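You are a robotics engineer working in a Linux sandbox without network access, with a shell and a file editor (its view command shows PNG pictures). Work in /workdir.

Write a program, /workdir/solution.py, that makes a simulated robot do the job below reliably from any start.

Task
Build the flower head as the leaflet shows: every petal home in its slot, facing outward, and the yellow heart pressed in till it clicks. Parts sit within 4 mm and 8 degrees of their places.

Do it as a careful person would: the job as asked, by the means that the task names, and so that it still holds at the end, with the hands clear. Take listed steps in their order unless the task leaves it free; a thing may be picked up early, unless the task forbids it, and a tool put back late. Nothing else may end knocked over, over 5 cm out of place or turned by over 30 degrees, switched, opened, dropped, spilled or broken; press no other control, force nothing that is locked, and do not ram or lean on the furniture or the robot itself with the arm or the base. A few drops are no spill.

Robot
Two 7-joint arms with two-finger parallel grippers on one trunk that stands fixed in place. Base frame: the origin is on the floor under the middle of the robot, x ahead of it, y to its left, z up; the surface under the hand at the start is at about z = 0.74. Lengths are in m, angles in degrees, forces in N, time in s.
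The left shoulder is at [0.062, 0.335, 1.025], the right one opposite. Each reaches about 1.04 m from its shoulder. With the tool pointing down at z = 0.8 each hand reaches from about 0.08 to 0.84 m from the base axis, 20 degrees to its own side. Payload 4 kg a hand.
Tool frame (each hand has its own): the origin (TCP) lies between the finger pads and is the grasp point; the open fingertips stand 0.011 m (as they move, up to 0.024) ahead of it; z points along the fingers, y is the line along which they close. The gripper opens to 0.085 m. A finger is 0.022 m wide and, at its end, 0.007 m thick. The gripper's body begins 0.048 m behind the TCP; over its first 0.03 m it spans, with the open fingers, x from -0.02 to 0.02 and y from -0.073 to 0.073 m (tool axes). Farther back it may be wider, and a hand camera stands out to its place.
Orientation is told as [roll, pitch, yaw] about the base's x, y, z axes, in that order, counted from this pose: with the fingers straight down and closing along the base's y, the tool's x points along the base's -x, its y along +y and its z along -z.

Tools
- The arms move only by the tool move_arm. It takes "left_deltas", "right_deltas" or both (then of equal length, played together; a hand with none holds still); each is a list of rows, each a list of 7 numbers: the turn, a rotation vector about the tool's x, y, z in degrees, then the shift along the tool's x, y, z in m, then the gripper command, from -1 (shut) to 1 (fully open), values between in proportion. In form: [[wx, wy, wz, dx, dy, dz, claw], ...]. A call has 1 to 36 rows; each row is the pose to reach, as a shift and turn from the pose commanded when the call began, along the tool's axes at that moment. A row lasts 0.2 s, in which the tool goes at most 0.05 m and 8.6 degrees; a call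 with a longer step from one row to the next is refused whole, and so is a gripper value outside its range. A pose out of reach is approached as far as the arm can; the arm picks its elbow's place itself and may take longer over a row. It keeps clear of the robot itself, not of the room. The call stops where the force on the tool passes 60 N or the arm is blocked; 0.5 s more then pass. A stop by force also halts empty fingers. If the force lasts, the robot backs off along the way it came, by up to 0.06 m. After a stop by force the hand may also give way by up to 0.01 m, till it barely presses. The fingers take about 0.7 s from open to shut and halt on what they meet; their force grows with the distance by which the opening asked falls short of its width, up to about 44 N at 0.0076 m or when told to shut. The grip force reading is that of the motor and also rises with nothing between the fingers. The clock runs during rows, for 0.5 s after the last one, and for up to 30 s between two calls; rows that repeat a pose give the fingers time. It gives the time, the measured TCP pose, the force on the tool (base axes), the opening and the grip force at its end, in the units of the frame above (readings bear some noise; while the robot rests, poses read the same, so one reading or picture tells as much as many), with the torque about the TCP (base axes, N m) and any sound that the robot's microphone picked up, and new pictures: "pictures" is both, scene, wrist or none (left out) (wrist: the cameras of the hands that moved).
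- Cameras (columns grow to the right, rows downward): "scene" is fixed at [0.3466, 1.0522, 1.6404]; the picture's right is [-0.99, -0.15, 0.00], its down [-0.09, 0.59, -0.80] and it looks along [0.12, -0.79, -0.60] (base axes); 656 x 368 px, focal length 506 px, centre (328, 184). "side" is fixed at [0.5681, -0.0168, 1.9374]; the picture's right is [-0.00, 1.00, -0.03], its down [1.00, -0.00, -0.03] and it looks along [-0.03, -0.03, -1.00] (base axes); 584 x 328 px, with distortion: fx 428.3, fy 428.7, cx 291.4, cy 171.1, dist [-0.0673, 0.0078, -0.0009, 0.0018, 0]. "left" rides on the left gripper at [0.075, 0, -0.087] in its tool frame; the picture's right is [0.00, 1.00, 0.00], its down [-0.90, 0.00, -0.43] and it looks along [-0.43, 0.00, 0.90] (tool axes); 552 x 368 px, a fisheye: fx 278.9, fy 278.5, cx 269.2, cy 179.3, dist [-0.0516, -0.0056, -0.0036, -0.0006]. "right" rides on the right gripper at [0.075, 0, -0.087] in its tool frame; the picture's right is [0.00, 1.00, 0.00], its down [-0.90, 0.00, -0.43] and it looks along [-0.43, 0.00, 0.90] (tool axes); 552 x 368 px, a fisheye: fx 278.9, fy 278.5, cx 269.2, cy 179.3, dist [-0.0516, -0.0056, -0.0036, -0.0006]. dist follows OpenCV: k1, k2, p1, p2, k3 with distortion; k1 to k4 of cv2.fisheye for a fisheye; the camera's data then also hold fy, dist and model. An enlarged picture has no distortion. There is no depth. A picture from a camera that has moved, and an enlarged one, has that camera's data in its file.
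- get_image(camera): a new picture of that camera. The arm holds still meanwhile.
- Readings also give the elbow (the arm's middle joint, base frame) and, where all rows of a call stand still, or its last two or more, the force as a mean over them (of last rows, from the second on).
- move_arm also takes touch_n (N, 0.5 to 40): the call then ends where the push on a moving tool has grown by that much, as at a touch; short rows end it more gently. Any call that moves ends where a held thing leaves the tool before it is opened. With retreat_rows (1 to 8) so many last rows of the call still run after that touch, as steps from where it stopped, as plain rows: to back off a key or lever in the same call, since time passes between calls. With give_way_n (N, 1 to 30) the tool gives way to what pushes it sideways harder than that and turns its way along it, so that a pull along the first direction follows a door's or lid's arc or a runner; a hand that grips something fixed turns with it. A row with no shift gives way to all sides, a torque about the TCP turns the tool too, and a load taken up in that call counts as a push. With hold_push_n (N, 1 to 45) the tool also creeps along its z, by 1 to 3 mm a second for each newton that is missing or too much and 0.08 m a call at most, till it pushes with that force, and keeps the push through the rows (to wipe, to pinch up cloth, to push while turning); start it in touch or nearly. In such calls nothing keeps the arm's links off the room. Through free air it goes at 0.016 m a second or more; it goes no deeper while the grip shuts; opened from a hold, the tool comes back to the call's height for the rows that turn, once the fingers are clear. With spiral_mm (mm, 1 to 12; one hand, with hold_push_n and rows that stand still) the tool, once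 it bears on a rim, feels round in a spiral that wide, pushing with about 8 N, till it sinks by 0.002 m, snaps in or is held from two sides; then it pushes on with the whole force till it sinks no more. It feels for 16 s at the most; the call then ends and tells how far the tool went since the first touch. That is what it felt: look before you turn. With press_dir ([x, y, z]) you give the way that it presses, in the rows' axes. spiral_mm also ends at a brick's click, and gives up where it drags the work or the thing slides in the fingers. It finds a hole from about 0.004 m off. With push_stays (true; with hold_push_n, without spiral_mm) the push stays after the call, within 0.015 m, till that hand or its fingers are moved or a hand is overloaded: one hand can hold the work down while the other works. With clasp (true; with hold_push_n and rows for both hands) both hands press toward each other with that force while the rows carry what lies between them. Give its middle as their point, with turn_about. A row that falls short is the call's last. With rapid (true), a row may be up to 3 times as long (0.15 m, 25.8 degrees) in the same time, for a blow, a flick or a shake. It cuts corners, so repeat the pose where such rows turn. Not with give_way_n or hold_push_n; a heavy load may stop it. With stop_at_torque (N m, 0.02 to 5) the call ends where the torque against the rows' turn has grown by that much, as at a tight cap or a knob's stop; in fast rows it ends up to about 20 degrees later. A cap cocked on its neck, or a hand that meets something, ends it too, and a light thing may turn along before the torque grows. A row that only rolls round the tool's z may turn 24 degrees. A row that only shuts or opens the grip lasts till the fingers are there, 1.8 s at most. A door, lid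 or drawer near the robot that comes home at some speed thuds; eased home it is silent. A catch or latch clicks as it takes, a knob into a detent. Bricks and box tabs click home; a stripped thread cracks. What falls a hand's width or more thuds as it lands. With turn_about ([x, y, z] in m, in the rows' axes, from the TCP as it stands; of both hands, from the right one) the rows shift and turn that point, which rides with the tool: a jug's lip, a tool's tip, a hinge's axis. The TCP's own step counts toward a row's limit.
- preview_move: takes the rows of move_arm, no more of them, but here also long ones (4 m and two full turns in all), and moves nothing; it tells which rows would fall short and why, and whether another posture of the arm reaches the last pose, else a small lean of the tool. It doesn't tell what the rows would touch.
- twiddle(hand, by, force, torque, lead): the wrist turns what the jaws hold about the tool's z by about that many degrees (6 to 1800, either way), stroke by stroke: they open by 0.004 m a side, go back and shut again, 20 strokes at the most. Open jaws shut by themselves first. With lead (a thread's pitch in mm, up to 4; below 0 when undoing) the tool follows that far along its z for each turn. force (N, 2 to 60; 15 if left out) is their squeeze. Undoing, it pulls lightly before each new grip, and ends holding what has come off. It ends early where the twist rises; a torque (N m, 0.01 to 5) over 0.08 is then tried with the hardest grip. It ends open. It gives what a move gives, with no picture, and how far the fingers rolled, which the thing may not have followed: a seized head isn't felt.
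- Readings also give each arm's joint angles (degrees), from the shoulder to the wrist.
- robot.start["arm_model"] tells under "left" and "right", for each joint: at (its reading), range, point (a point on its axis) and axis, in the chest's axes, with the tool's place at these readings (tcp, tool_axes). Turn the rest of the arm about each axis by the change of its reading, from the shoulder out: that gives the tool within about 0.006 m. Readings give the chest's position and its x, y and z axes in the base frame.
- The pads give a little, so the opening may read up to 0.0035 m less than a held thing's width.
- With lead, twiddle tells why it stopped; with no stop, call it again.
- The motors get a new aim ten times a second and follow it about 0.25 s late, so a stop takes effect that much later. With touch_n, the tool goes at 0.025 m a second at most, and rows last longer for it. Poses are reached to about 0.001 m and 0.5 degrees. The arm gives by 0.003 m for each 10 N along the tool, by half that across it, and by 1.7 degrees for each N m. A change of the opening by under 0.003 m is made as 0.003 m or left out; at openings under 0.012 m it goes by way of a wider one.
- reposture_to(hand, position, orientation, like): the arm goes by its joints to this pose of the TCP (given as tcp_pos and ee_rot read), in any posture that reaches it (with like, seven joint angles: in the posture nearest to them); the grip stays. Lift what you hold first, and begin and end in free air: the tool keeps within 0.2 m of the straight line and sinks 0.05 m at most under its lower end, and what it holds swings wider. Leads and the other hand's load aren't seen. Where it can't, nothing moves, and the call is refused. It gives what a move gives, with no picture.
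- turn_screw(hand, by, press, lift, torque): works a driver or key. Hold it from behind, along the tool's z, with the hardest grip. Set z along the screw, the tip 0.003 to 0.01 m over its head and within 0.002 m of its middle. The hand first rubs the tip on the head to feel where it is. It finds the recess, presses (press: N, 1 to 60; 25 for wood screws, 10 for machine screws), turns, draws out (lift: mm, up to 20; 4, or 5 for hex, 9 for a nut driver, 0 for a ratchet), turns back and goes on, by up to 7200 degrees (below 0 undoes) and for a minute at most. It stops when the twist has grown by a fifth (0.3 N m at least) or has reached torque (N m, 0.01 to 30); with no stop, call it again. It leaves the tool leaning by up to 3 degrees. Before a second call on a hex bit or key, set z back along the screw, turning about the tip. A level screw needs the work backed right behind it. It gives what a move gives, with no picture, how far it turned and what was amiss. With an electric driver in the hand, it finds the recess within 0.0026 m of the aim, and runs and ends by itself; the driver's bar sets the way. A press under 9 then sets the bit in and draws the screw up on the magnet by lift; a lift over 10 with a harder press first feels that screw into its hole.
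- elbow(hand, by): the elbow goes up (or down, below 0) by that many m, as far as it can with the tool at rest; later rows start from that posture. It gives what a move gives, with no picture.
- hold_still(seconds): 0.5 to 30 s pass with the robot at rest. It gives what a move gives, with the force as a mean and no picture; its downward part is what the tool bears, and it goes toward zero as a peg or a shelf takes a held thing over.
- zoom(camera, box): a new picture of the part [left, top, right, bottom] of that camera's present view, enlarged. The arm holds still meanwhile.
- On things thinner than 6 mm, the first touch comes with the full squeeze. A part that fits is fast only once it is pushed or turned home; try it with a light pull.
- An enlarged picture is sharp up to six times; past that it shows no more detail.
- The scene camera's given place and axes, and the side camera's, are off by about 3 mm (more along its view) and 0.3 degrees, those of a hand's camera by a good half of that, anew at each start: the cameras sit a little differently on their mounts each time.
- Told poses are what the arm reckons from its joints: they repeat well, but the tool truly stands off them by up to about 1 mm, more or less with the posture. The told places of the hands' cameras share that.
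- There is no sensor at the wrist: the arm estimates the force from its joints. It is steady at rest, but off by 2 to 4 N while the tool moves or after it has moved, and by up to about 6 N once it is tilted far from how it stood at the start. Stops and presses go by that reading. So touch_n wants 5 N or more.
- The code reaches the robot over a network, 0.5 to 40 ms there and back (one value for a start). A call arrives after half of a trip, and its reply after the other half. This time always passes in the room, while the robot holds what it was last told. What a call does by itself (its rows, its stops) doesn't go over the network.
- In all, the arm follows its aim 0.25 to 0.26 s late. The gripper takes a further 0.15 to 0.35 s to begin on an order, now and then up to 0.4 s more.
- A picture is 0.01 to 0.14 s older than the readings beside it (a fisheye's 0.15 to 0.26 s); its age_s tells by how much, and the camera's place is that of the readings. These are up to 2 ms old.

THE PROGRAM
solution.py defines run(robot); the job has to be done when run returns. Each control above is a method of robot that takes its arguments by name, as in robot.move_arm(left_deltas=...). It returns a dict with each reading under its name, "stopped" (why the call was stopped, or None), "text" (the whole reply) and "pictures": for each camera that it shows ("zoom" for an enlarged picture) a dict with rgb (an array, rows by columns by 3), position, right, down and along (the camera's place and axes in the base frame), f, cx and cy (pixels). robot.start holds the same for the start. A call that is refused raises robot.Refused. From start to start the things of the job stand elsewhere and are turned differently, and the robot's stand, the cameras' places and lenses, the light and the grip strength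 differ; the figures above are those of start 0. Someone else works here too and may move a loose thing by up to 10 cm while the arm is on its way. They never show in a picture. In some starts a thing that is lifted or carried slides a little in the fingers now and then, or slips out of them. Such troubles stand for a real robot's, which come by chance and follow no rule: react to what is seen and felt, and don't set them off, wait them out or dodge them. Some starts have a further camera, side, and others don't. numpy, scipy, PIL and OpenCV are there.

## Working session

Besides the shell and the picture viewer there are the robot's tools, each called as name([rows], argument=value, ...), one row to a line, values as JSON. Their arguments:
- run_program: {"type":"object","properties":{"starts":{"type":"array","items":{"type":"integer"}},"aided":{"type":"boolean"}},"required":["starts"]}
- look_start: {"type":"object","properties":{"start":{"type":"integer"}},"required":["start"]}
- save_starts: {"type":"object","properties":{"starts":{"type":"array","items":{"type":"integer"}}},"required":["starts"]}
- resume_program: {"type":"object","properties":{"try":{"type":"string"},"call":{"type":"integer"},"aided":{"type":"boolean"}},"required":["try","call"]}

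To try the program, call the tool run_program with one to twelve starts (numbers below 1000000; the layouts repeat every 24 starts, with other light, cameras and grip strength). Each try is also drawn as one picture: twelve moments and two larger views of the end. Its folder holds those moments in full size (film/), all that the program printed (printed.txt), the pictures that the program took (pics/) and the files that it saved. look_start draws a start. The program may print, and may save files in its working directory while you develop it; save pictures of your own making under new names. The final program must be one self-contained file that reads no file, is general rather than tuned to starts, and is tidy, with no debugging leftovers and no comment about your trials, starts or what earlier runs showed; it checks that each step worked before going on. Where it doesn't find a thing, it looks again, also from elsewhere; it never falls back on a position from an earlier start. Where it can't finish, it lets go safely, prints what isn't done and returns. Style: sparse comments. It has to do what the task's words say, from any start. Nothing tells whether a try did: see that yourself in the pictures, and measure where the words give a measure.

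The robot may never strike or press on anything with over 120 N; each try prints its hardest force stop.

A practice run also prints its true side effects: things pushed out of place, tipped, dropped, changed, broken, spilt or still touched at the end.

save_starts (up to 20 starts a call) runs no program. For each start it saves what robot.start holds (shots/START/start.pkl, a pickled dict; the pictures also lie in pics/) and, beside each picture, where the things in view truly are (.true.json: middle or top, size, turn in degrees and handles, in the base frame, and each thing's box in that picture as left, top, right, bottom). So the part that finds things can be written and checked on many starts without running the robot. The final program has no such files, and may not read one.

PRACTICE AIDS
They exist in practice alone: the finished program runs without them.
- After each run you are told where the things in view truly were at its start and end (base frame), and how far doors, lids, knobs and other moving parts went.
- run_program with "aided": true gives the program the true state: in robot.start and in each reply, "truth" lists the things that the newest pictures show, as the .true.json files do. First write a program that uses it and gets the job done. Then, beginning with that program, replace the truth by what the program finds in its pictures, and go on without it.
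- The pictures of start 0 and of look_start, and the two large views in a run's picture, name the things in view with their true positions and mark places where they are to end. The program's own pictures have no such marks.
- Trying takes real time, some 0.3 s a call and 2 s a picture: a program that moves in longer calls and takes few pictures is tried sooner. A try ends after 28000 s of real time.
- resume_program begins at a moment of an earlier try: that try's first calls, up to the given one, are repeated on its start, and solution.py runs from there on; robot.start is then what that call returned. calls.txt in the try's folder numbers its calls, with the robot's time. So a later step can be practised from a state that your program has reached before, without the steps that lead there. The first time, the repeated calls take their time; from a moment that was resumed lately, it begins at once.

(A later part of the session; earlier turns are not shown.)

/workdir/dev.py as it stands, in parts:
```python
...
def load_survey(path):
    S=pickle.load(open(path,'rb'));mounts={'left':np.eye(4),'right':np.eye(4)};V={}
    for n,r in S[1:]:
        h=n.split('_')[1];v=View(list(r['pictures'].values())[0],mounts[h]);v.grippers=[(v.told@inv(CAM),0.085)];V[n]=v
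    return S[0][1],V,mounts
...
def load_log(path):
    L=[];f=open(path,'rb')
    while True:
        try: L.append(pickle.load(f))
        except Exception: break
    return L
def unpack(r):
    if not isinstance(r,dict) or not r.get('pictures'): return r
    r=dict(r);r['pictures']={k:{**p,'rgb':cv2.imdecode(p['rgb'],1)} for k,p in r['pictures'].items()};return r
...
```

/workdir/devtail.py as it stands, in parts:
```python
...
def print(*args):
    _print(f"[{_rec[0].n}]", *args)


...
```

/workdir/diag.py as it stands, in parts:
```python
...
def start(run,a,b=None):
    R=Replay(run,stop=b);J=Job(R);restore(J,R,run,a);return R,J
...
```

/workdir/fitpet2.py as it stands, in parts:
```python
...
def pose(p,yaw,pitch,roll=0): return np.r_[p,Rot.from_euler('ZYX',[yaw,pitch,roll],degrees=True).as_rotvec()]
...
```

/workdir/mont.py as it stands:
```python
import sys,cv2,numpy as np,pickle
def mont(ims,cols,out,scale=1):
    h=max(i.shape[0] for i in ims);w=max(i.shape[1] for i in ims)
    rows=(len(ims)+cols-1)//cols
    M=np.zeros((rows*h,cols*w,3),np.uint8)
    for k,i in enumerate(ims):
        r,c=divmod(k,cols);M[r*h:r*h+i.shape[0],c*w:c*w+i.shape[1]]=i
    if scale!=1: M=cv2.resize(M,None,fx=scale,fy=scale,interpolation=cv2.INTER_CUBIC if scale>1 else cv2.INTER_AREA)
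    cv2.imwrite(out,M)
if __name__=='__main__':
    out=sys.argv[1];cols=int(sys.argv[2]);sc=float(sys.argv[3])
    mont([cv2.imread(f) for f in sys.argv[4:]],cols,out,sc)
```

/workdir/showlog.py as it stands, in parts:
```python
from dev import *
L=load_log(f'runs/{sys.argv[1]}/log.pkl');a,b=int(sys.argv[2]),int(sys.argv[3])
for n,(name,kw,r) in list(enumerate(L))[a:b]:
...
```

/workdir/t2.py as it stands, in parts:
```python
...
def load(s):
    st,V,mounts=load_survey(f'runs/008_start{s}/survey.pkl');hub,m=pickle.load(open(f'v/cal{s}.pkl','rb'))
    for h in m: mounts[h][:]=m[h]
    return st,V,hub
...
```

resume_program(try="011_start0", call=319)

```text
start 0: the program ran to its end; ended at 586 s after 13 calls; force stops 0; side effects: head large is still touched; picture: runs/013_start0/film.png
truly, at the start (base frame, m): flower hub middle [0.575, -0.05, 0.792], turned -90.0 degrees; large flower petal middle [0.441, 0.33, 0.774], turned -90.0 degrees; large flower petal middle [0.554, 0.33, 0.774], turned -90.0 degrees; large flower petal middle [0.723, 0.351, 0.749], turned -87.0 degrees; large flower petal middle [0.441, 0.236, 0.774], turned -90.0 degrees; large flower petal middle [0.554, 0.236, 0.774], turned -90.0 degrees; large flower petal middle [0.667, 0.236, 0.774], turned -90.0 degrees; large flower petal middle [0.668, 0.142, 0.774], turned -90.0 degrees; medium flower petal middle [0.58, -0.261, 0.783], turned -90.0 degrees; medium flower petal middle [0.58, -0.35, 0.783], turned -90.0 degrees; medium flower petal middle [0.58, -0.439, 0.783], turned -90.0 degrees; medium flower petal middle [0.68, -0.261, 0.783], turned -90.0 degrees; medium flower petal middle [0.68, -0.35, 0.783], turned -90.0 degrees; medium flower petal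 middle [0.68, -0.439, 0.783], turned -90.0 degrees; small flower petal middle [0.404, -0.045, 0.749], turned -163.0 degrees; small flower petal middle [0.493, -0.343, 0.79], turned -90.0 degrees
truly, at the end (base frame, m): flower hub middle [0.575, -0.051, 0.792], turned -90.0 degrees; large flower petal middle [0.478, -0.051, 0.833], turned 180.0 degrees; large flower petal middle [0.663, -0.009, 0.833], turned 25.0 degrees; large flower petal middle [0.597, 0.044, 0.833], turned 77.0 degrees; large flower petal middle [0.515, 0.025, 0.833], turned 128.0 degrees; large flower petal middle [0.514, -0.127, 0.833], turned -129.0 degrees; large flower petal middle [0.596, -0.146, 0.833], turned -77.0 degrees; large flower petal middle [0.661, -0.092, 0.977], turned -26.0 degrees; medium flower petal middle [0.58, -0.261, 0.783], turned -90.0 degrees; medium flower petal middle [0.58, -0.35, 0.783], turned -90.0 degrees; medium flower petal middle [0.58, -0.439, 0.783], turned -90.0 degrees; medium flower petal middle [0.68, -0.261, 0.783], turned -90.0 degrees; medium flower petal middle [0.68, -0.35, 0.783], turned -90.0 degrees; medium flower petal middle [0.68, -0.439, 0.783], turned -90.0 degrees; small flower petal middle [0.404, -0.045, 0.749], turned -163.0 degrees; small flower petal middle [0.493, -0.343, 0.79], turned -90.0 degrees
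[  8.   44.7   8.8  50.7 -24.   84.8 -89.6] [10.6, 24.5, 28.8, 89.9, -34.9, 74.1, -72.3] [0.5323, -0.2861, 1.0044]
0.125 [10.0, 45.0, 4.0, 52.0, -18.0, 82.0, -59.0] ok [9.6, 44.6, 3.0, 51.2, -16.6, 82.6, -59.7] 556.0 [0.6617, 0.1622, 0.9925]
0.25 [12.0, 44.0, -0.0, 53.0, -11.0, 80.0, -29.0] ok [11.8, 44.4, -1.1, 52.5, -10.7, 79.8, -28.7] 558.2 [0.6573, 0.1366, 0.9855]
0.375 [14.0, 44.0, -5.0, 53.0, -5.0, 77.0, 2.0] ok [14.2, 44.3, -5.4, 53.4, -4.5, 77.1, 1.8] 560.5 [0.6534, 0.1077, 0.9803]
0.5 [16.0, 44.0, -10.0, 54.0, 2.0, 75.0, 33.0] ok [16.1, 44.3, -10.3, 54.2, 2.2, 74.4, 32.5] 562.8 [0.65, 0.0775, 0.9785]
0.625 [19.0, 44.0, -14.0, 55.0, 8.0, 72.0, 63.0] ok [18.6, 44.4, -14.6, 54.7, 8.7, 72.3, 62.8] 565.0 [0.6451, 0.0438, 0.9794]
0.75 [21.0, 44.0, -19.0, 56.0, 15.0, 70.0, 94.0] ok [20.3, 44.4, -19.8, 55.5, 15.2, 69.7, 93.6] 567.2 [0.64, 0.0086, 0.9829]
0.875 [23.0, 44.0, -24.0, 57.0, 21.0, 67.0, 124.0] ok [22.3, 44.5, -25.0, 56.2, 22.2, 67.4, 123.9] 569.5 [0.632, -0.0309, 0.9896]
1.0 [25.0, 43.0, -28.0, 58.0, 28.0, 65.0, 155.0] ok [24.7, 44.2, -29.2, 57.3, 28.5, 64.4, 154.5] 571.8 [0.6215, -0.0733, 1.0007]
back [8.0, 45.0, 9.0, 51.0, -24.0, 85.0, -90.0] refused
half [16.0, 44.0, -10.0, 54.0, 2.0, 75.0, 33.0] ok [16.3, 44.2, -9.8, 54.2, 1.9, 74.6, 32.7] 578.6 [0.649, 0.0779, 0.9786]
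whole [25.0, 43.0, -28.0, 58.0, 28.0, 65.0, 155.0] ok [24.9, 44.2, -29.0, 57.3, 28.6, 64.6, 154.4] 585.5 [0.6216, -0.0726, 1.0005]
back [8.0, 45.0, 9.0, 51.0, -24.0, 85.0, -90.0] refused
whole [25.0, 43.0, -28.0, 58.0, 28.0, 65.0, 155.0] ok [24.9, 44.2, -29.0, 57.3, 28.6, 64.6, 154.4] 586.2 [0.6216, -0.0728, 1.0003]
```

```bash
cd /workdir && cat > pics.py <<'EOF'
"""pics.py run n,n,n [cols] [scale]"""
from dev import *
L=load_log(f'runs/{sys.argv[1]}/log.pkl');ims=[]
for n in map(int,sys.argv[2].split(',')):
    im=list(unpack(L[n][2])['pictures'].values())[0]['rgb'][...,::-1].copy();cv2.putText(im,str(n),(4,20),0,.7,(255,255,255),2);ims.append(im)
mont(ims,int(sys.argv[3]) if len(sys.argv)>3 else 3,'v/a.png',float(sys.argv[4]) if len(sys.argv)>4 else 1)
EOF
python3 pics.py 011_start0 1003,1055,932 3 0.8; python3 - <<'EOF'
from diag import *
for n in (88,1000,1052):
    R,J=start('011_start0',n);print(n)
    for t in J.world.loose:
        if t.kind==2: print(t.pose[:3,3],Rotation.from_matrix(t.pose[:3,:3]).as_euler('ZYX',degrees=True).round(),'xaxis z %.2f zaxis z %.2f'%(t.pose[2,0],t.pose[2,2]))
for s in range(12):
    st,w=pickle.load(open(f'v/world{s}.pkl','rb'))
    print(s,[('LMSH'[t.kind],round(np.degrees(np.arctan2(-t.pose[2,0],t.pose[2,2]))),round(np.degrees(np.arcsin(t.pose[2,1])))) for t in w.loose if not t.sunk])
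EOF
```

```text
88
[ 0.492 -0.32   0.766] [-90.   3.  -0.] xaxis z -0.06 zaxis z 1.00
[ 0.4   -0.255  0.761] [-0. 53.  0.] xaxis z -0.80 zaxis z 0.60
[ 0.41  -0.399  0.757] [136.  68.  -1.] xaxis z -0.92 zaxis z 0.38
[ 0.435 -0.035  0.758] [-163.   65.   -1.] xaxis z -0.91 zaxis z 0.42
[ 0.478 -0.495  0.757] [-70.  67.   0.] xaxis z -0.92 zaxis z 0.38
1000
[ 0.4   -0.255  0.761] [ 0. 53.  1.] xaxis z -0.80 zaxis z 0.60
1052
[ 0.407 -0.243  0.76 ] [-58.  57. -35.] xaxis z -0.84 zaxis z 0.45
0 [('H', 80, -7), ('L', 25, -2), ('S', 53, -1), ('S', 68, 0), ('S', 65, 0), ('S', 67, 0)]
1 [('H', 80, -4), ('L', 32, -10), ('M', 48, 0), ('S', 62, 0), ('S', 62, 1), ('S', 68, 0), ('S', 68, 0), ('S', 68, 0)]
2 [('M', 41, 1), ('L', 34, 0), ('S', 54, 0), ('S', 68, 2), ('S', 63, 1), ('S', 73, 1), ('S', 59, 32)]
3 [('H', 80, -2), ('L', 18, 8), ('L', 31, 1), ('M', 47, 0), ('S', 41, -6), ('S', 62, 0), ('S', 67, 0), ('S', 68, 0)]
4 [('H', 80, -6), ('L', 12, 1), ('L', 32, 1), ('S', 62, 0), ('S', 68, 1), ('S', 62, -1), ('S', 61, 27), ('S', 55, 22)]
5 [('H', 81, -5), ('L', 31, -2), ('S', 52, 7), ('S', 65, 1), ('S', 67, 1), ('S', 3, 0)]
6 [('H', 82, -4), ('L', 33, 0), ('M', 47, -1), ('S', 54, 2), ('S', 67, 0), ('S', 68, 1)]
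7 [('H', 79, 0), ('L', 23, 18), ('S', 53, 0), ('S', 63, 8), ('S', 76, 1), ('S', 68, 0), ('S', 67, 27)]
8 [('H', 79, -2), ('M', 47, 8), ('S', 57, -8), ('S', -91, 0)]
9 [('H', 79, 22), ('L', 32, -3), ('M', 46, 8), ('S', 62, 0), ('S', 62, 1), ('S', 68, 3), ('S', 67, 1), ('S', 68, 1)]
10 [('H', 79, 0), ('S', 61, 22), ('S', 62, 0), ('S', 62, 0), ('S', -90, -1), ('S', 85, 1)]
11 [('H', 81, 6), ('L', 28, -29), ('S', 62, 0), ('S', 57, 12), ('S', 62, 1), ('S', 60, -32), ('S', 67, -1)]Traceback (most recent call last):
  File "/workdir/pics.py", line 5, in <module>
    im=list(unpack(L[n][2])['pictures'].values())[0]['rgb'][...,::-1].copy();cv2.putText(im,str(n),(4,20),0,.7,(255,255,255),2);ims.append(im)
       ~~~~~~~~~~~~~~~~~~~~~~~~~~~~~~~~~~~~~~~~~~^^^
IndexError: list index out of range
```

View /workdir/v/a.png

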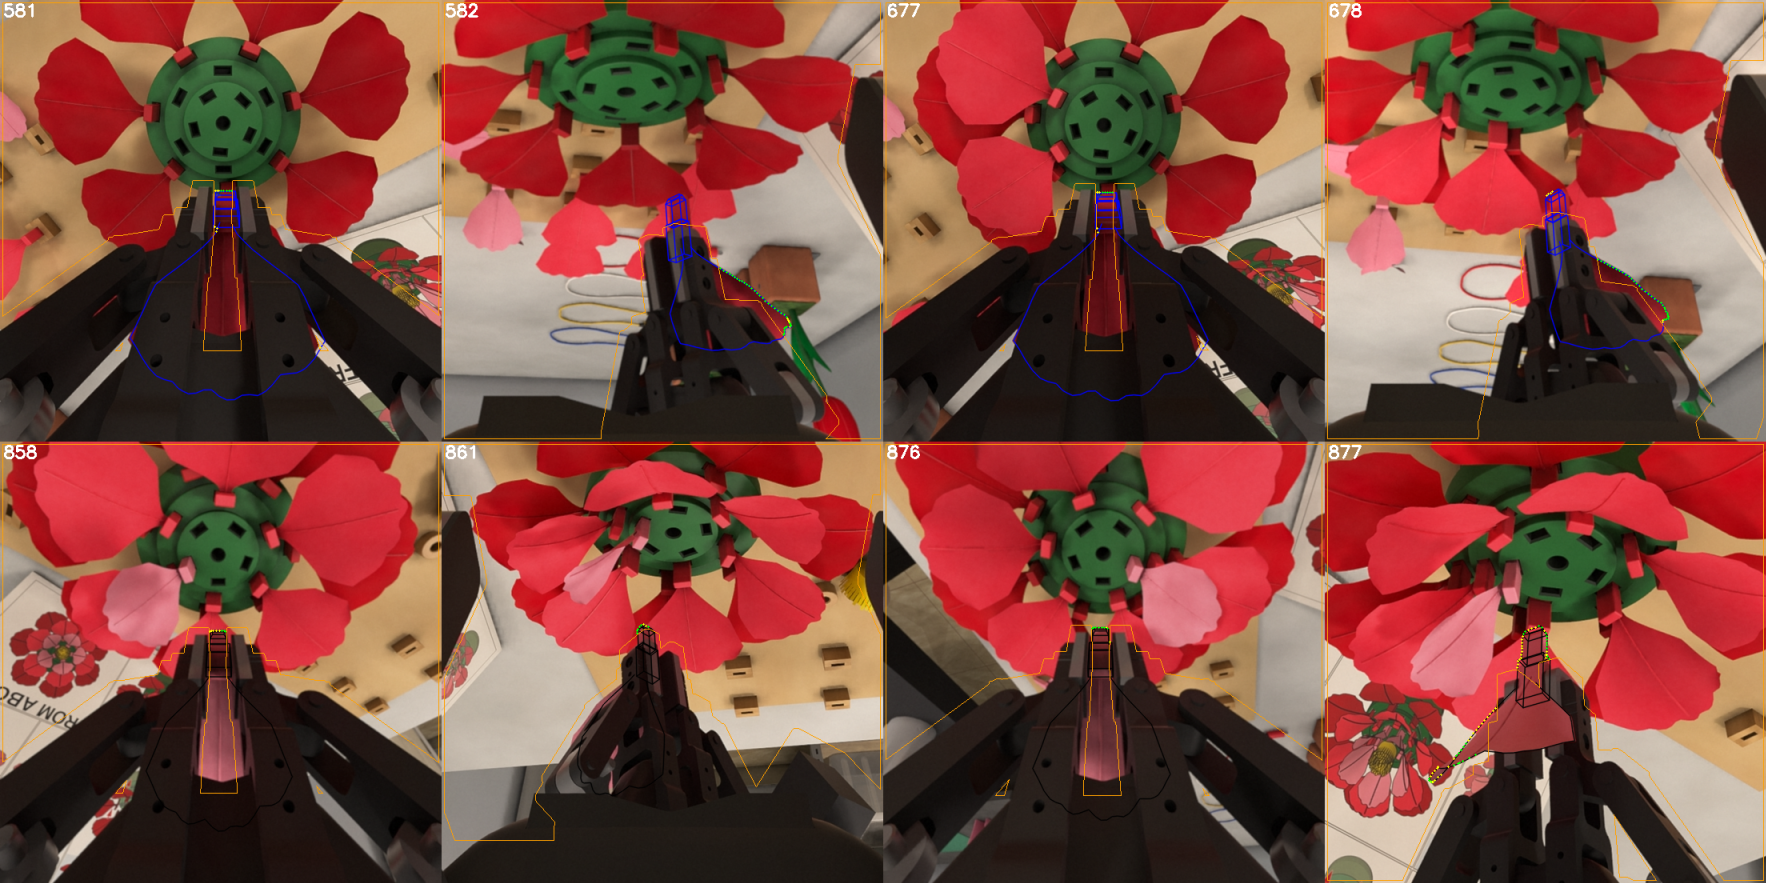

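```bash
cd /workdir && ls && wc -l src/* && cat build.sh && cat src/a_shapes.py src/b_vision.py
```

```text
__pycache__
big_tri.npy
build.sh
cal0.npy
core.py
dev.py
devtail.py
diag.py
edit.py
fitheart.py
fithub.py
fithub2.py
fitpet.py
fitpet2.py
grip0.py
kin0.py
lib0.py
med_tri.npy
model_big.pkl
model_med.pkl
model_sm.pkl
mont.py
pics
pics.py
runs
shots
showlog.py
showsurvey.py
sm_tri.npy
solution.py
src
start0
t1.py
t10.py
t11.py
t12.py
t13.py
t14.py
t15.py
t16.py
t2.py
t3.py
t4.py
t5.py
t6.py
t7.py
t8.py
t9.py
tr.py
tri.py
v
vis0.py
  285 src/a_shapes.py
  247 src/b_vision.py
  386 src/c_world.py
  161 src/d_arms.py
  320 src/e_plans.py
  155 src/f_rig.py
  306 src/g_job.py
 1860 total
#!/bin/sh
cd /workdir && cat src/*.py > core.py && if [ "$1" = final ]; then cp core.py solution.py; else cat core.py devtail.py > solution.py; fi
python3 -m py_compile solution.py
"""Builds the flower head: large, medium and small petals into the hub, then the heart."""
from contextlib import suppress
from copy import copy
from dataclasses import dataclass, replace
from functools import cache, cached_property
from itertools import product

import cv2
import numpy as np
from numpy.linalg import inv, norm
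from scipy.ndimage import distance_transform_edt, gaussian_filter1d, uniform_filter
from scipy.spatial import cKDTree
from scipy.spatial.transform import Rotation

MM = 0.001
UP = np.array([0.0, 0.0, 1.0])
TABLE_Z, BOARD_Z = 0.74, 0.749
HUB, LARGE, MEDIUM, SMALL, HEART = -1, 0, 1, 2, 3
NAMES = ("large petal", "medium petal", "small petal", "heart")

# Per kind of part: number of seats, their radius, height over the hub's foot and first bearing.
RINGS = ((7, 0.058, 0.0755, 0), (6, 0.041, 0.0815, 30), (5, 0.024, 0.0875, 0), (1, 0, 0.0875, 0))

# A petal's origin is its shoulder; z runs up the block, x toward the blade. In tenths of a mm.
BLADE_OUTLINES = (
    """69,-38,82 105,-55,108 138,-93,136 168,-134,161 193,-176,185 216,-220,209 238,-263,231
    259,-307,254 280,-350,276 304,-378,297 344,-395,320 385,-413,340 426,-431,353 467,-449,358
    493,-432,355 521,-416,354 551,-400,353 579,-382,353 606,-364,353 625,-347,353 643,-329,353
    661,-294,352 677,-258,347 700,-240,344 722,-222,341 741,-201,335 754,-184,330 766,-150,320
    763,-124,313 762,-105,310 767,-76,307 792,-41,310 797,-21,313 802,-2,317 793,34,323
    780,53,326 768,71,328 763,108,330 768,145,328 756,181,325 729,213,323 705,233,322
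    680,254,323 664,290,331 646,325,344 628,344,351 609,362,357 583,379,362 557,396,367
    529,412,368 500,428,370 471,447,372 437,433,365 403,418,353 371,404,337 339,391,319
    308,378,299 283,346,277 255,293,248 229,239,219 201,186,191 171,136,163 140,93,136
    106,54,108 69,36,81""",
    """44,-33,124 81,-53,167 102,-84,201 120,-117,232 138,-155,263 154,-194,295 169,-234,327
    183,-274,358 199,-312,390 230,-332,424 268,-351,459 309,-373,491 351,-395,513 394,-373,519
    437,-351,529 482,-323,539 498,-308,543 515,-293,547 533,-262,549 549,-229,547 582,-204,552
    600,-186,551 619,-164,549 630,-133,540 627,-101,530 632,-68,527 642,-53,531 653,-37,537
    660,-19,541 664,-1,546 656,32,550 633,64,548 628,97,549 632,130,550 626,147,547 619,164,543
    594,193,535 572,210,530 550,228,524 535,260,530 518,290,539 501,306,543 484,322,545
    455,340,545 429,356,544 393,374,537 354,394,531 311,372,501 270,351,467 232,332,429
    202,312,394 183,267,355 166,220,317 148,174,279 128,128,242 105,87,204 83,53,169 58,35,133""",
    """65,-50,164 80,-75,201 92,-104,236 102,-135,273 110,-169,313 116,-204,355 122,-238,397
    139,-253,436 161,-267,480 184,-283,520 211,-301,557 257,-278,581 302,-254,609 334,-227,629
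    349,-204,635 363,-178,638 393,-155,653 415,-129,658 424,-106,653 425,-59,638 444,-28,658
    450,-3,669 444,23,670 428,48,662 424,72,661 426,99,663 417,124,654 395,149,636 365,173,615
    341,218,623 326,233,623 310,247,621 277,266,609 246,281,593 216,298,576 189,281,535
    165,265,490 143,251,445 125,237,403 120,207,364 114,176,326 107,144,288 97,113,250 84,80,209
    67,50,167""",
)
BLADE_RIBS = ("30,0,60 210,0,162 397,0,245 593,0,300 800,0,315",
              "30,0,110 173,0,250 324,0,368 486,0,469 662,0,545",
              "30,0,90 117,0,232 216,0,387 326,0,533 448,0,668")
LYING_PITCH = (31, 47, 64, 80.6)


# ---------------------------------------------------------------- geometry

def shift(x=0.0, y=0.0, z=0.0):
    pose = np.eye(4)
    pose[:3, 3] = x, y, z
    return pose


def turn(axes, *degrees):
    pose = np.eye(4)
    pose[:3, :3] = Rotation.from_euler(axes, [degrees], degrees=True).as_matrix()[0]
    return pose


def apply(pose, points):
    return np.asarray(points) @ pose[:3, :3].T + pose[:3, 3]


def moved(pose, offset, twist=(0, 0, 0)):
    """The pose shifted, and turned about its own origin, along the base's axes."""
    out = pose.copy()
    out[:3, 3] += offset
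    out[:3, :3] = Rotation.from_rotvec(twist).as_matrix() @ pose[:3, :3]
    return out


def difference(start, end):
    """Shift and rotation vector from one pose to another, along the base's axes."""
    twist = Rotation.from_matrix(end[:3, :3] @ start[:3, :3].T).as_rotvec()
    return np.r_[end[:3, 3] - start[:3, 3], twist]


def apart(a, b):
    delta = difference(a, b)
    return norm(delta[:3]), np.degrees(norm(delta[3:]))


def unit(vectors):
    return vectors / np.maximum(norm(vectors, axis=-1, keepdims=True), 1e-12)


def grid(*axes):
    return np.stack(np.meshgrid(*axes, indexing="ij"), -1)


def thin(points, cell):
    keys = np.round(points / cell).astype(np.int64) @ [1, 1 << 16, 1 << 32]
    return points[np.unique(keys, return_index=True)[1]]


def skin(mesh, spacing):
    """Points spread over a surface that is given as rows of vertices."""
    for axis in (0, 1):
        mesh = np.moveaxis(mesh, axis, 0)
        strips = [np.linspace(a, b, int(norm(b - a, axis=1).max() / spacing) + 2)
                  for a, b in zip(mesh, mesh[1:])]
        mesh = np.moveaxis(np.concatenate(strips), 0, axis)
    return thin(mesh.reshape(-1, 3), spacing)


def circle(radius, z, count=24):
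    angle = np.arange(count) * 2 * np.pi / count
    return np.c_[radius * np.cos(angle), radius * np.sin(angle), np.full(count, z)]


def rectangle(half_x, half_y, z):
    return np.array([[1, 1, 1], [-1, 1, 1], [-1, -1, 1], [1, -1, 1]]) * [half_x, half_y, z]


def seat(kind, index):
    count, radius, height, bearing = RINGS[kind]
    return turn("z", bearing + 360 * index / count) @ shift(radius, 0, height)


class Shape:
    """Convex cells for drawing, edges for fitting and a point cloud for clearance checks."""

    def __init__(self, kind, spacing=2.5 * MM):
        self.kind, self.spacing = kind, spacing
        self.cells = []
        self.edges = np.zeros((0, 5, 3))  # two ends, two face normals, the way into the body
        self.edge_colours = np.zeros(0, str)
        self.cloud = np.zeros((0, 3))

    def add_edges(self, colour, *columns):
        rows = np.stack(np.broadcast_arrays(*columns), -2).reshape(-1, 5, 3)
        self.edges = np.concatenate([self.edges, rows])
        self.edge_colours = np.r_[self.edge_colours, [colour] * len(rows)]

    def add_solid(self, rings, colour, sharp=True):
        rings = np.array(rings) * MM
        ahead = np.roll(rings, -1, 1)
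        self.cells.append((colour, rings.reshape(-1, 3)))
        closed = np.concatenate([rings[:1] * [0, 0, 1], rings, rings[-1:] * [0, 0, 1]])
        closed = np.concatenate([closed, closed[:, :1]], 1)
        self.cloud = np.r_[self.cloud, skin(closed, self.spacing)]
        if sharp:
            sides = unit(np.cross(ahead[:-1] - rings[:-1], rings[1:] - rings[:-1]))
            cap = np.broadcast_to(UP, rings[:1].shape)
            below, above = np.concatenate([-cap, sides]), np.concatenate([sides, cap])
            behind = np.roll(sides, 1, 1)
            self.add_edges(colour, rings, ahead, below, above, -below - above)
            self.add_edges(colour, rings[:-1], rings[1:], sides, behind, -sides - behind)

    def add_opening(self, place, outline):
        outline = apply(place, outline * MM)
        ahead = np.roll(outline, -1, 0)
        self.add_edges("green", outline, ahead, UP, -UP, np.cross(ahead - outline, UP))


def table_of(text):
    return np.array([row.split(",") for row in text.split()], float) * 0.1 * MM


def petal_shape(kind):
    shape = Shape(kind)
    half = 7 - kind
    shape.add_solid([rectangle(3.1, 6.4, 0), rectangle(3.1, 6.4, 19.9)], "petal")
    shape.add_solid([rectangle(1.3, half - 1.3, -16), rectangle(2.5, half, -13),
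                     rectangle(2.5, half, 0)], "petal")
    outline, rib = table_of(BLADE_OUTLINES[kind]), table_of(BLADE_RIBS[kind])
    outline = np.r_[[rib[0] - [0, 3 * MM, 0]], outline, [rib[0] + [0, 3 * MM, 0]]]
    axis = unit(rib[-1] - rib[0])
    spine = np.stack([np.interp(outline @ axis, rib @ axis, column) for column in rib.T], 1)
    halfway = spine + (outline - spine) * [0.33, 0.5, 0.33]
    mesh = np.stack([spine, halfway, outline])
    for row, i in product(range(2), range(len(outline) - 1)):
        shape.cells.append(("petal", mesh[row:row + 2, i:i + 2].reshape(4, 3)))
    rim, inward = outline[1:-1], (halfway - outline)[1:-1]
    shape.add_edges("petal", rim[:-1], rim[1:], UP, -UP, inward[:-1] + inward[1:])
    blade = skin(mesh, shape.spacing)
    shape.cloud = np.r_[shape.cloud, blade]
    shape.middle = blade.mean(0)
    root = rib[0] + (rib[1] - rib[0]) * 1.5 * MM / (rib[1, 0] - rib[0, 0]) + [0, 6.4 * MM, 0]
    flare = outline[outline[:, 1] > 0][-8 + kind // 2]
    ends = np.array([flare, [*flare[:2], rib[1, 2]]])
    neck = skin(np.array([[root, root + 2 * MM * UP], ends[::-1]]), MM)
    shape.neck = np.r_[neck, neck * [1, -1, 1]]  # pads that shut on this wedge squeeze the petal out
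    inside = thin(shape.cloud[shape.cloud[:, 2] > 0], 9 * MM)
    around = rim + 5 * MM * unit(rim - shape.middle)
    shape.probes = [("petal", inside, 1.0), ("petal", thin(around[4:-4], 6 * MM), -0.7)]
    return shape


def heart_shape():
    """The origin is the shoulder between pin and neck; z runs toward the head."""
    shape = Shape(HEART)
    shape.add_solid([circle(4.2, -13.8), circle(4.9, -11.8), circle(4.9, 0)], "green")
    shape.add_solid([circle(7.9, 0), circle(7.9, 22)], "green")
    stem = thin(shape.cloud, 6 * MM)
    shape.add_solid([circle(18, 22), circle(19.3, 34)], "yellow")
    shape.add_solid([circle(19.3, 33), circle(20.5, 42), circle(21, 51)], "yellow", sharp=False)
    shape.middle = np.array([0, 0, 35 * MM])
    head = np.concatenate([circle(12, z, 8) for z in (25, 35, 45)]) * MM
    shape.probes = [("yellow", head, 0.6), ("green", stem * [0.5, 0.5, 1], 0.4)]
    return shape


def hub_shape():
    shape = Shape(HUB, 4 * MM)
    for radius, low, high in ((67, 0, 75.5), (49, 75.5, 81.5), (32, 81.5, 87.5)):
        shape.add_solid([circle(radius, low), circle(radius, high)], "green", sharp=False)
    for kind in (LARGE, MEDIUM, SMALL):
        for index in range(RINGS[kind][0]):
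            shape.add_opening(seat(kind, index), rectangle(3.8, 8.3 - kind, 0))
    shape.add_opening(seat(HEART, 0), circle(6.15, 0, 12))
    shape.middle = np.array([0, 0, RINGS[MEDIUM][2]])
    return shape


SHAPES = [petal_shape(LARGE), petal_shape(MEDIUM), petal_shape(SMALL), heart_shape(), hub_shape()]


@dataclass(eq=False)
class Thing:
    kind: int
    pose: np.ndarray
    sunk: bool = False  # its tang or pin is hidden in a slot
    cleared: bool = False  # it lies where the flower won't shut it in

    @property
    def shape(self):
        return SHAPES[self.kind]

    @property
    def middle(self):
        return apply(self.pose, self.shape.middle)

    @property
    def cloud(self):
        return apply(self.pose, self.shape.cloud)


@cache
def gripper_boxes(opening):
    """Centres, half sizes and axes of boxes round the gripper, in the tool frame."""
    pad = opening / MM / 2
    lean = np.arcsin((pad - 5.7) / 57.5)
    joint = np.array([pad + 7.5, 57.5 * np.cos(lean) - 77.5])
    tip, crank = joint[1] + 44.5, np.radians(40.1) - lean
    knuckle = np.array([30.6 + 31.5 * np.cos(crank) + 3.7 * np.sin(crank),
                        -83.5 + 31.5 * np.sin(crank) - 3.7 * np.cos(crank)])
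    bars = [((pad + 3.75, tip), (pad + 3.75, tip - 38), 3.75, 11),
            ((pad + 7, tip - 19), (pad + 7, joint[1] - 6), 6.5, 8),
            (joint + [0, 5], (13.2, -77.5), 6, 19.5), (joint + [0, -1], joint + [23, -7], 7, 13.5),
            (joint + [18, -2], knuckle, 6, 13.5), (knuckle + [5, 0], (30.6, -83.5), 7, 13)]
    boxes = []
    for (a, b, thick, wide), side in product(bars, (1, -1)):
        a, b = np.multiply(a, [side, 1]), np.multiply(b, [side, 1])
        y, z = unit(b - a)
        boxes.append((np.r_[0, (a + b) / 2], (wide, thick, norm(b - a) / 2),
                      [[1, 0, 0], [0, z, y], [0, -y, z]]))
    level = np.eye(3)
    boxes += [((0, 0, -80), (30, 42, 15), level), ((0, 0, -120), (38, 38, 25), level),
              ((81.4, 0, -100.5), (16, 16, 15), turn("y", -25.4)[:3, :3]),
              ((55, 0, -112), (20, 8, 5), level), ((-45, 0, -102), (12, 16, 14), level),
              ((12, 0, -160), (58, 46, 15), level), ((0, 0, -250), (46, 46, 105), level)]
    centres, halves, axes = (np.array(column, float) for column in zip(*boxes))
    return centres * MM, halves * MM, axes


@cache
def box_points(opening, steps):
    centres, halves, axes = gripper_boxes(opening)
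    lattice = grid(*[np.linspace(-1, 1, steps)] * 3).reshape(-1, 3)
    return centres[:, None] + (lattice * halves[:, None]) @ axes.transpose(0, 2, 1)


# ---------------------------------------------------------------- pictures

class View:
    """A picture with its camera, its colour maps and the robot's own parts that it shows."""

    def __init__(self, picture, mount, grippers=(), links=()):
        self.picture, self.mount = picture, mount
        self.grippers, self.links = grippers, links
        self.size = picture["rgb"].shape[:2]
        self.focal = np.array([picture["f"], picture.get("fy", picture["f"])])
        self.centre = np.array([picture["cx"], picture["cy"]]) - 0.5
        self.fisheye = picture.get("model") == "fisheye"
        self.told = shift(*picture["position"])
        u, _, vt = np.linalg.svd(np.c_[picture["right"], picture["down"], picture["along"]])
        self.told[:3, :3] = u @ vt
        self.drawn = {}

    @property
    def camera(self):
        return self.told @ self.mount

    @property
    def eye(self):
        return self.camera[:3, 3]

    def project(self, points):
        camera = self.camera
        local = (points - camera[:3, 3]) @ camera[:3, :3]
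        flat, depth = local[..., :2], local[..., 2:]
        if not self.fisheye:
            return np.clip(flat / np.maximum(depth, 1e-4) * self.focal + self.centre, -9e3, 9e3)
        radius = np.maximum(norm(flat, axis=-1, keepdims=True), 1e-9)
        angle = np.arctan2(radius, depth)
        bend = np.polyval([*self.picture["dist"][::-1], 1], np.minimum(angle, 1.2) ** 2)
        return flat * (angle * bend / radius) * self.focal + self.centre

    def scale(self, point):
        """Pixels to the metre at that point."""
        return self.focal[0] / norm(point - self.eye)

    def sees(self, point):
        return bool(sample(self.clear, self.project(point)))

    @cached_property
    def colours(self):
        red, green, blue = cv2.split(self.picture["rgb"].astype(np.float32))
        return {"petal": (red + blue) / 2 - green, "pale": (green + blue) / 2,
                "green": green - (red + blue) / 2, "yellow": 0.55 * green - blue}

    @cached_property
    def masks(self):
        smooth = cv2.GaussianBlur(self.picture["rgb"].astype(np.float32), (0, 0), 0.7)
        red, green, blue = cv2.split(smooth + 8)
        warm, cool = np.log(red / green), np.log(blue / green)
        masks = {"petal": (warm + 0.8 * cool > 0.22) & (warm > 0.15) & (red > 60),
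                 "green": (warm < -0.3) & (cool < -0.15) & (green > 40),
                 "yellow": (cool + 1.5 * np.abs(warm) < -0.38) & (np.abs(warm) < 0.3)
                 | (cool < -1.5) & (np.abs(warm) < 0.55),
                 "wood": (np.abs(warm - 0.22) < 0.17) & (np.abs(cool + 0.42) < 0.27) & (red > 90),
                 "grey": (np.abs(warm) < 0.16) & (np.abs(cool) < 0.2) & (green > 75)}
        return {name: mask.astype(np.uint8) for name, mask in masks.items()}

    @cached_property
    def clear(self):
        """Where the picture shows the room and not the robot or the lens's border."""
        hidden = np.zeros(self.size, np.uint8)
        camera = self.camera
        for tool, opening in self.grippers:
            for box in apply(tool, box_points(opening, 3)):
                box = box[(box - camera[:3, 3]) @ camera[:3, 2] > 12 * MM]
                if len(box) > 2:
                    fill(hidden, self.project(box))
        for point in self.links:
            if (point - camera[:3, 3]) @ camera[:3, 2] > 0.03:
                fill(hidden, self.project(point + circle(0.05, 0, 8) @ camera[:3, :3].T))
        if self.fisheye:
            pixels = grid(*map(np.arange, self.size))[..., ::-1]
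            hidden[norm((pixels - self.centre) / self.focal, axis=2) > 0.96] = 1
        return 1 - cv2.dilate(hidden, np.ones((7, 7)), borderValue=1)

    def draw(self, thing, colour=None):
        """The mask of the thing, or of its cells of one colour."""
        key = thing.kind, thing.sunk, colour, thing.pose.tobytes(), self.mount.tobytes()
        if key not in self.drawn:
            if len(self.drawn) > 60:
                self.drawn.clear()
            cells = [cell for shade, cell in thing.shape.cells if colour in (None, shade)
                     and not (thing.sunk and cell[:, 2].max() <= 0)]
            pixels = self.project(apply(thing.pose, np.concatenate(cells)))
            mask, first = np.zeros(self.size, np.uint8), 0
            if (pixels.max(0) > 0).all() and (pixels.min(0) < self.size[::-1]).all():
                for cell in cells:
                    fill(mask, pixels[first:first + len(cell)])
                    first += len(cell)
            self.drawn[key] = mask
        return self.drawn[key]

    def cover(self, things):
        mask = np.zeros(self.size, np.uint8)
        for thing in things:
            mask |= self.draw(thing)
        return mask


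def fill(mask, pixels):
    cv2.fillConvexPoly(mask, cv2.convexHull((pixels * 16).astype(np.int32)), 1, shift=4)


def sample(image, pixels):
    column, row = np.moveaxis(np.rint(pixels).astype(int), -1, 0)
    inside = (row >= 0) & (row < image.shape[0]) & (column >= 0) & (column < image.shape[1])
    return image[row * inside, column * inside] * inside


def grow(mask, pixels):
    return cv2.dilate(mask, np.ones((2 * int(pixels) + 1,) * 2, np.uint8))


def find_edges(image, pixels, normals, reach):
    """How far along each normal the image falls most steeply; nan where it doesn't."""
    steps = np.arange(-reach - 3, reach + 3.01, 0.5)
    lines = (pixels[:, None] + steps[:, None] * normals[:, None]).astype(np.float32)
    values = cv2.remap(image, lines, None, cv2.INTER_LINEAR, borderMode=cv2.BORDER_REPLICATE)
    slope = -2 * gaussian_filter1d(values, 2, axis=1, order=1)
    before, here, after = slope[:, 5:-7], slope[:, 6:-6], slope[:, 7:-5]
    steps = steps[6:-6]
    merit = here * (here >= before) * (here > after) * np.exp(-0.7 * (steps / (reach + 1)) ** 2)
    best = np.arange(len(pixels)), merit.argmax(1)
    bend = np.minimum(before[best] - 2 * here[best] + after[best], -1e-6)
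    offset = steps[best[1]] + np.clip(0.25 * (before[best] - after[best]) / bend, -0.5, 0.5)
    return np.where((merit[best] > 0) & (here[best] > 3), offset, np.nan)


class Sight:
    """What one view can tell about one thing among others."""

    def __init__(self, view, thing, others):
        self.view = view
        self.scale = view.scale(thing.middle)
        low = thing.middle[2] < BOARD_Z + 0.06
        front = [o for o in others if o.kind >= thing.kind or (o.kind == HUB and low)]
        back = [o for o in others if HUB < o.kind < thing.kind < HEART]
        self.free = view.clear & (1 - grow(view.cover(front), 1 + self.scale * MM))
        self.behind = view.cover(back)

    def edges(self, thing, reach):
        """Outline points, their pixel gain for a shift, and the offset of the edge seen there."""
        view, shape, axes = self.view, thing.shape, thing.pose[:3, :3]
        a, b, face, other_face, inward = shape.edges.transpose(1, 0, 2)
        toward = apply(inv(thing.pose), view.eye) - a
        outline = (toward * face).sum(1) * (toward * other_face).sum(1) <= 0
        if thing.sunk:
            outline &= np.minimum(a[:, 2], b[:, 2]) >= 0
        counts = np.clip(norm(b - a, axis=1) / max(3 / self.scale, 1.5 * MM), 1, 12).astype(int)
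        counts *= outline
        which = np.repeat(np.arange(len(a)), counts)
        share = (np.arange(len(which)) - (np.cumsum(counts) - counts)[which] + 0.5) / counts[which]
        points = apply(thing.pose, a[which] + share[:, None] * (b - a)[which])
        pixels = view.project(points)
        gains = (view.project(points[:, None] + 1e-5 * np.eye(3)) - pixels[:, None]) / 1e-5
        along = unit(np.einsum("ni,nij->nj", (b - a)[which] @ axes.T, gains))
        normals = along[:, ::-1] * [1, -1]
        gains = np.einsum("nij,nj->ni", gains, normals)
        sign = -np.sign((gains * (inward[which] @ axes.T)).sum(1))[:, None]
        normals, gains = normals * sign, gains * sign
        outside = pixels + normals * (2 + 0.4 * MM * self.scale)
        keep = sample(self.free, outside) & sample(self.free, pixels - 2 * normals) > 0
        if thing.kind != HUB:
            keep &= sample(view.draw(thing), outside) == 0
        colours = np.where(sample(self.behind, outside), "pale", shape.edge_colours[which])
        offsets = np.full(len(points), np.nan)
        for colour in set(colours[keep]):
            chosen = keep & (colours == colour)
            offsets[chosen] = find_edges(view.colours[colour], pixels[chosen], normals[chosen],
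                                         int(np.clip(reach * self.scale, 2, 45)))
        return points[keep], gains[keep], offsets[keep]


@dataclass
class Match:
    support: float  # share of the outline that lies on an edge in the pictures
    count: int
    spread: np.ndarray  # covariance of shift and turn


def fit(thing, views, others, leeway, reaches, axes=np.eye(3), slop=0.7, mount=None):
    """Moves the thing till its outline lies on the edges in the views.

    leeway: how far it may be off along and about the axes (mm, degrees). reaches: the search
    width of each round (mm). slop: how far each camera may be off (mm). A mount that is given
    is corrected too."""
    sights = [Sight(view, thing, others) for view in views]
    sigma = np.r_[np.multiply(leeway[:3], MM), np.radians(leeway[3:]), [2 * MM] * 3, [0.003] * 3,
                  np.repeat(np.broadcast_to(slop, len(views)), 3) * MM]
    whiten = np.diag(1 / sigma)
    whiten[:6, :6] = whiten[:6, :6] @ np.kron(np.eye(2), axes.T)
    prior, start, drift = whiten.T @ whiten, thing.pose, np.zeros(len(sigma))
    for reach in np.multiply(reaches, MM):
        rows, offsets, blurs = [], [], []
        for n, sight in enumerate(sights):
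            own = slice(12 + 3 * n, 15 + 3 * n)
            seen = Thing(thing.kind, moved(thing.pose, drift[own]), thing.sunk)
            points, gains, offset = sight.edges(seen, reach)
            row = np.zeros((len(points), len(sigma)))
            row[:, :6] = np.c_[gains, np.cross(points - seen.pose[:3, 3], gains)]
            row[:, own] = gains
            if mount is not None:
                frame, rays = sight.view.camera[:3, :3], points - sight.view.eye
                row[:, 6:12] = -np.c_[gains @ frame, np.cross(rays, gains) @ frame]
            rows.append(row)
            offsets.append(offset)
            blurs.append(np.full(len(points), 0.45 + 0.25 * MM * sight.scale))
        rows, offsets, blurs = map(np.concatenate, (rows, offsets, blurs))
        count, found = len(offsets), ~np.isnan(offsets)
        rows, offsets = rows[found] / blurs[found, None], offsets[found] / blurs[found]
        drift[:6] = difference(start, thing.pose)
        if mount is not None:
            drift[6:12] = difference(np.eye(4), mount)
        step = np.zeros(len(sigma))
        for slack in (4, 2, 1, 1):
            misses = offsets - rows @ step
            weights = 0.5 / (1 + (misses / max(1, slack * reach / (5 * MM))) ** 2)
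            normal = rows.T @ (rows * weights[:, None]) + prior
            step = np.linalg.solve(normal, rows.T @ (weights * offsets) - prior @ drift)
        drift += step
        thing.pose = moved(thing.pose, step[:3], step[3:6])
        if mount is not None:
            mount[:] = mount @ moved(np.eye(4), step[6:9], step[9:12])
    hits = np.sum(np.abs(offsets - rows @ step) < 1.3)
    return Match(hits / max(count, 12), count, inv(normal)[:6, :6])


def filled(thing, views, others):
    """The share of the thing's visible area that has its colour."""
    right = total = 0.0
    for view in views:
        free = Sight(view, thing, others).free
        weight = 1 / view.scale(thing.middle) ** 2
        for colour in {shade for shade, _ in thing.shape.cells}:
            area = cv2.erode(view.draw(thing, colour), np.ones((3, 3))) & free
            shown = view.masks[colour] if thing.kind < HEART else (
                view.masks["green"] | view.masks["yellow"])
            right += weight * cv2.countNonZero(area & shown)
            total += weight * cv2.countNonZero(area)
    return right / max(total, 1e-4)
```

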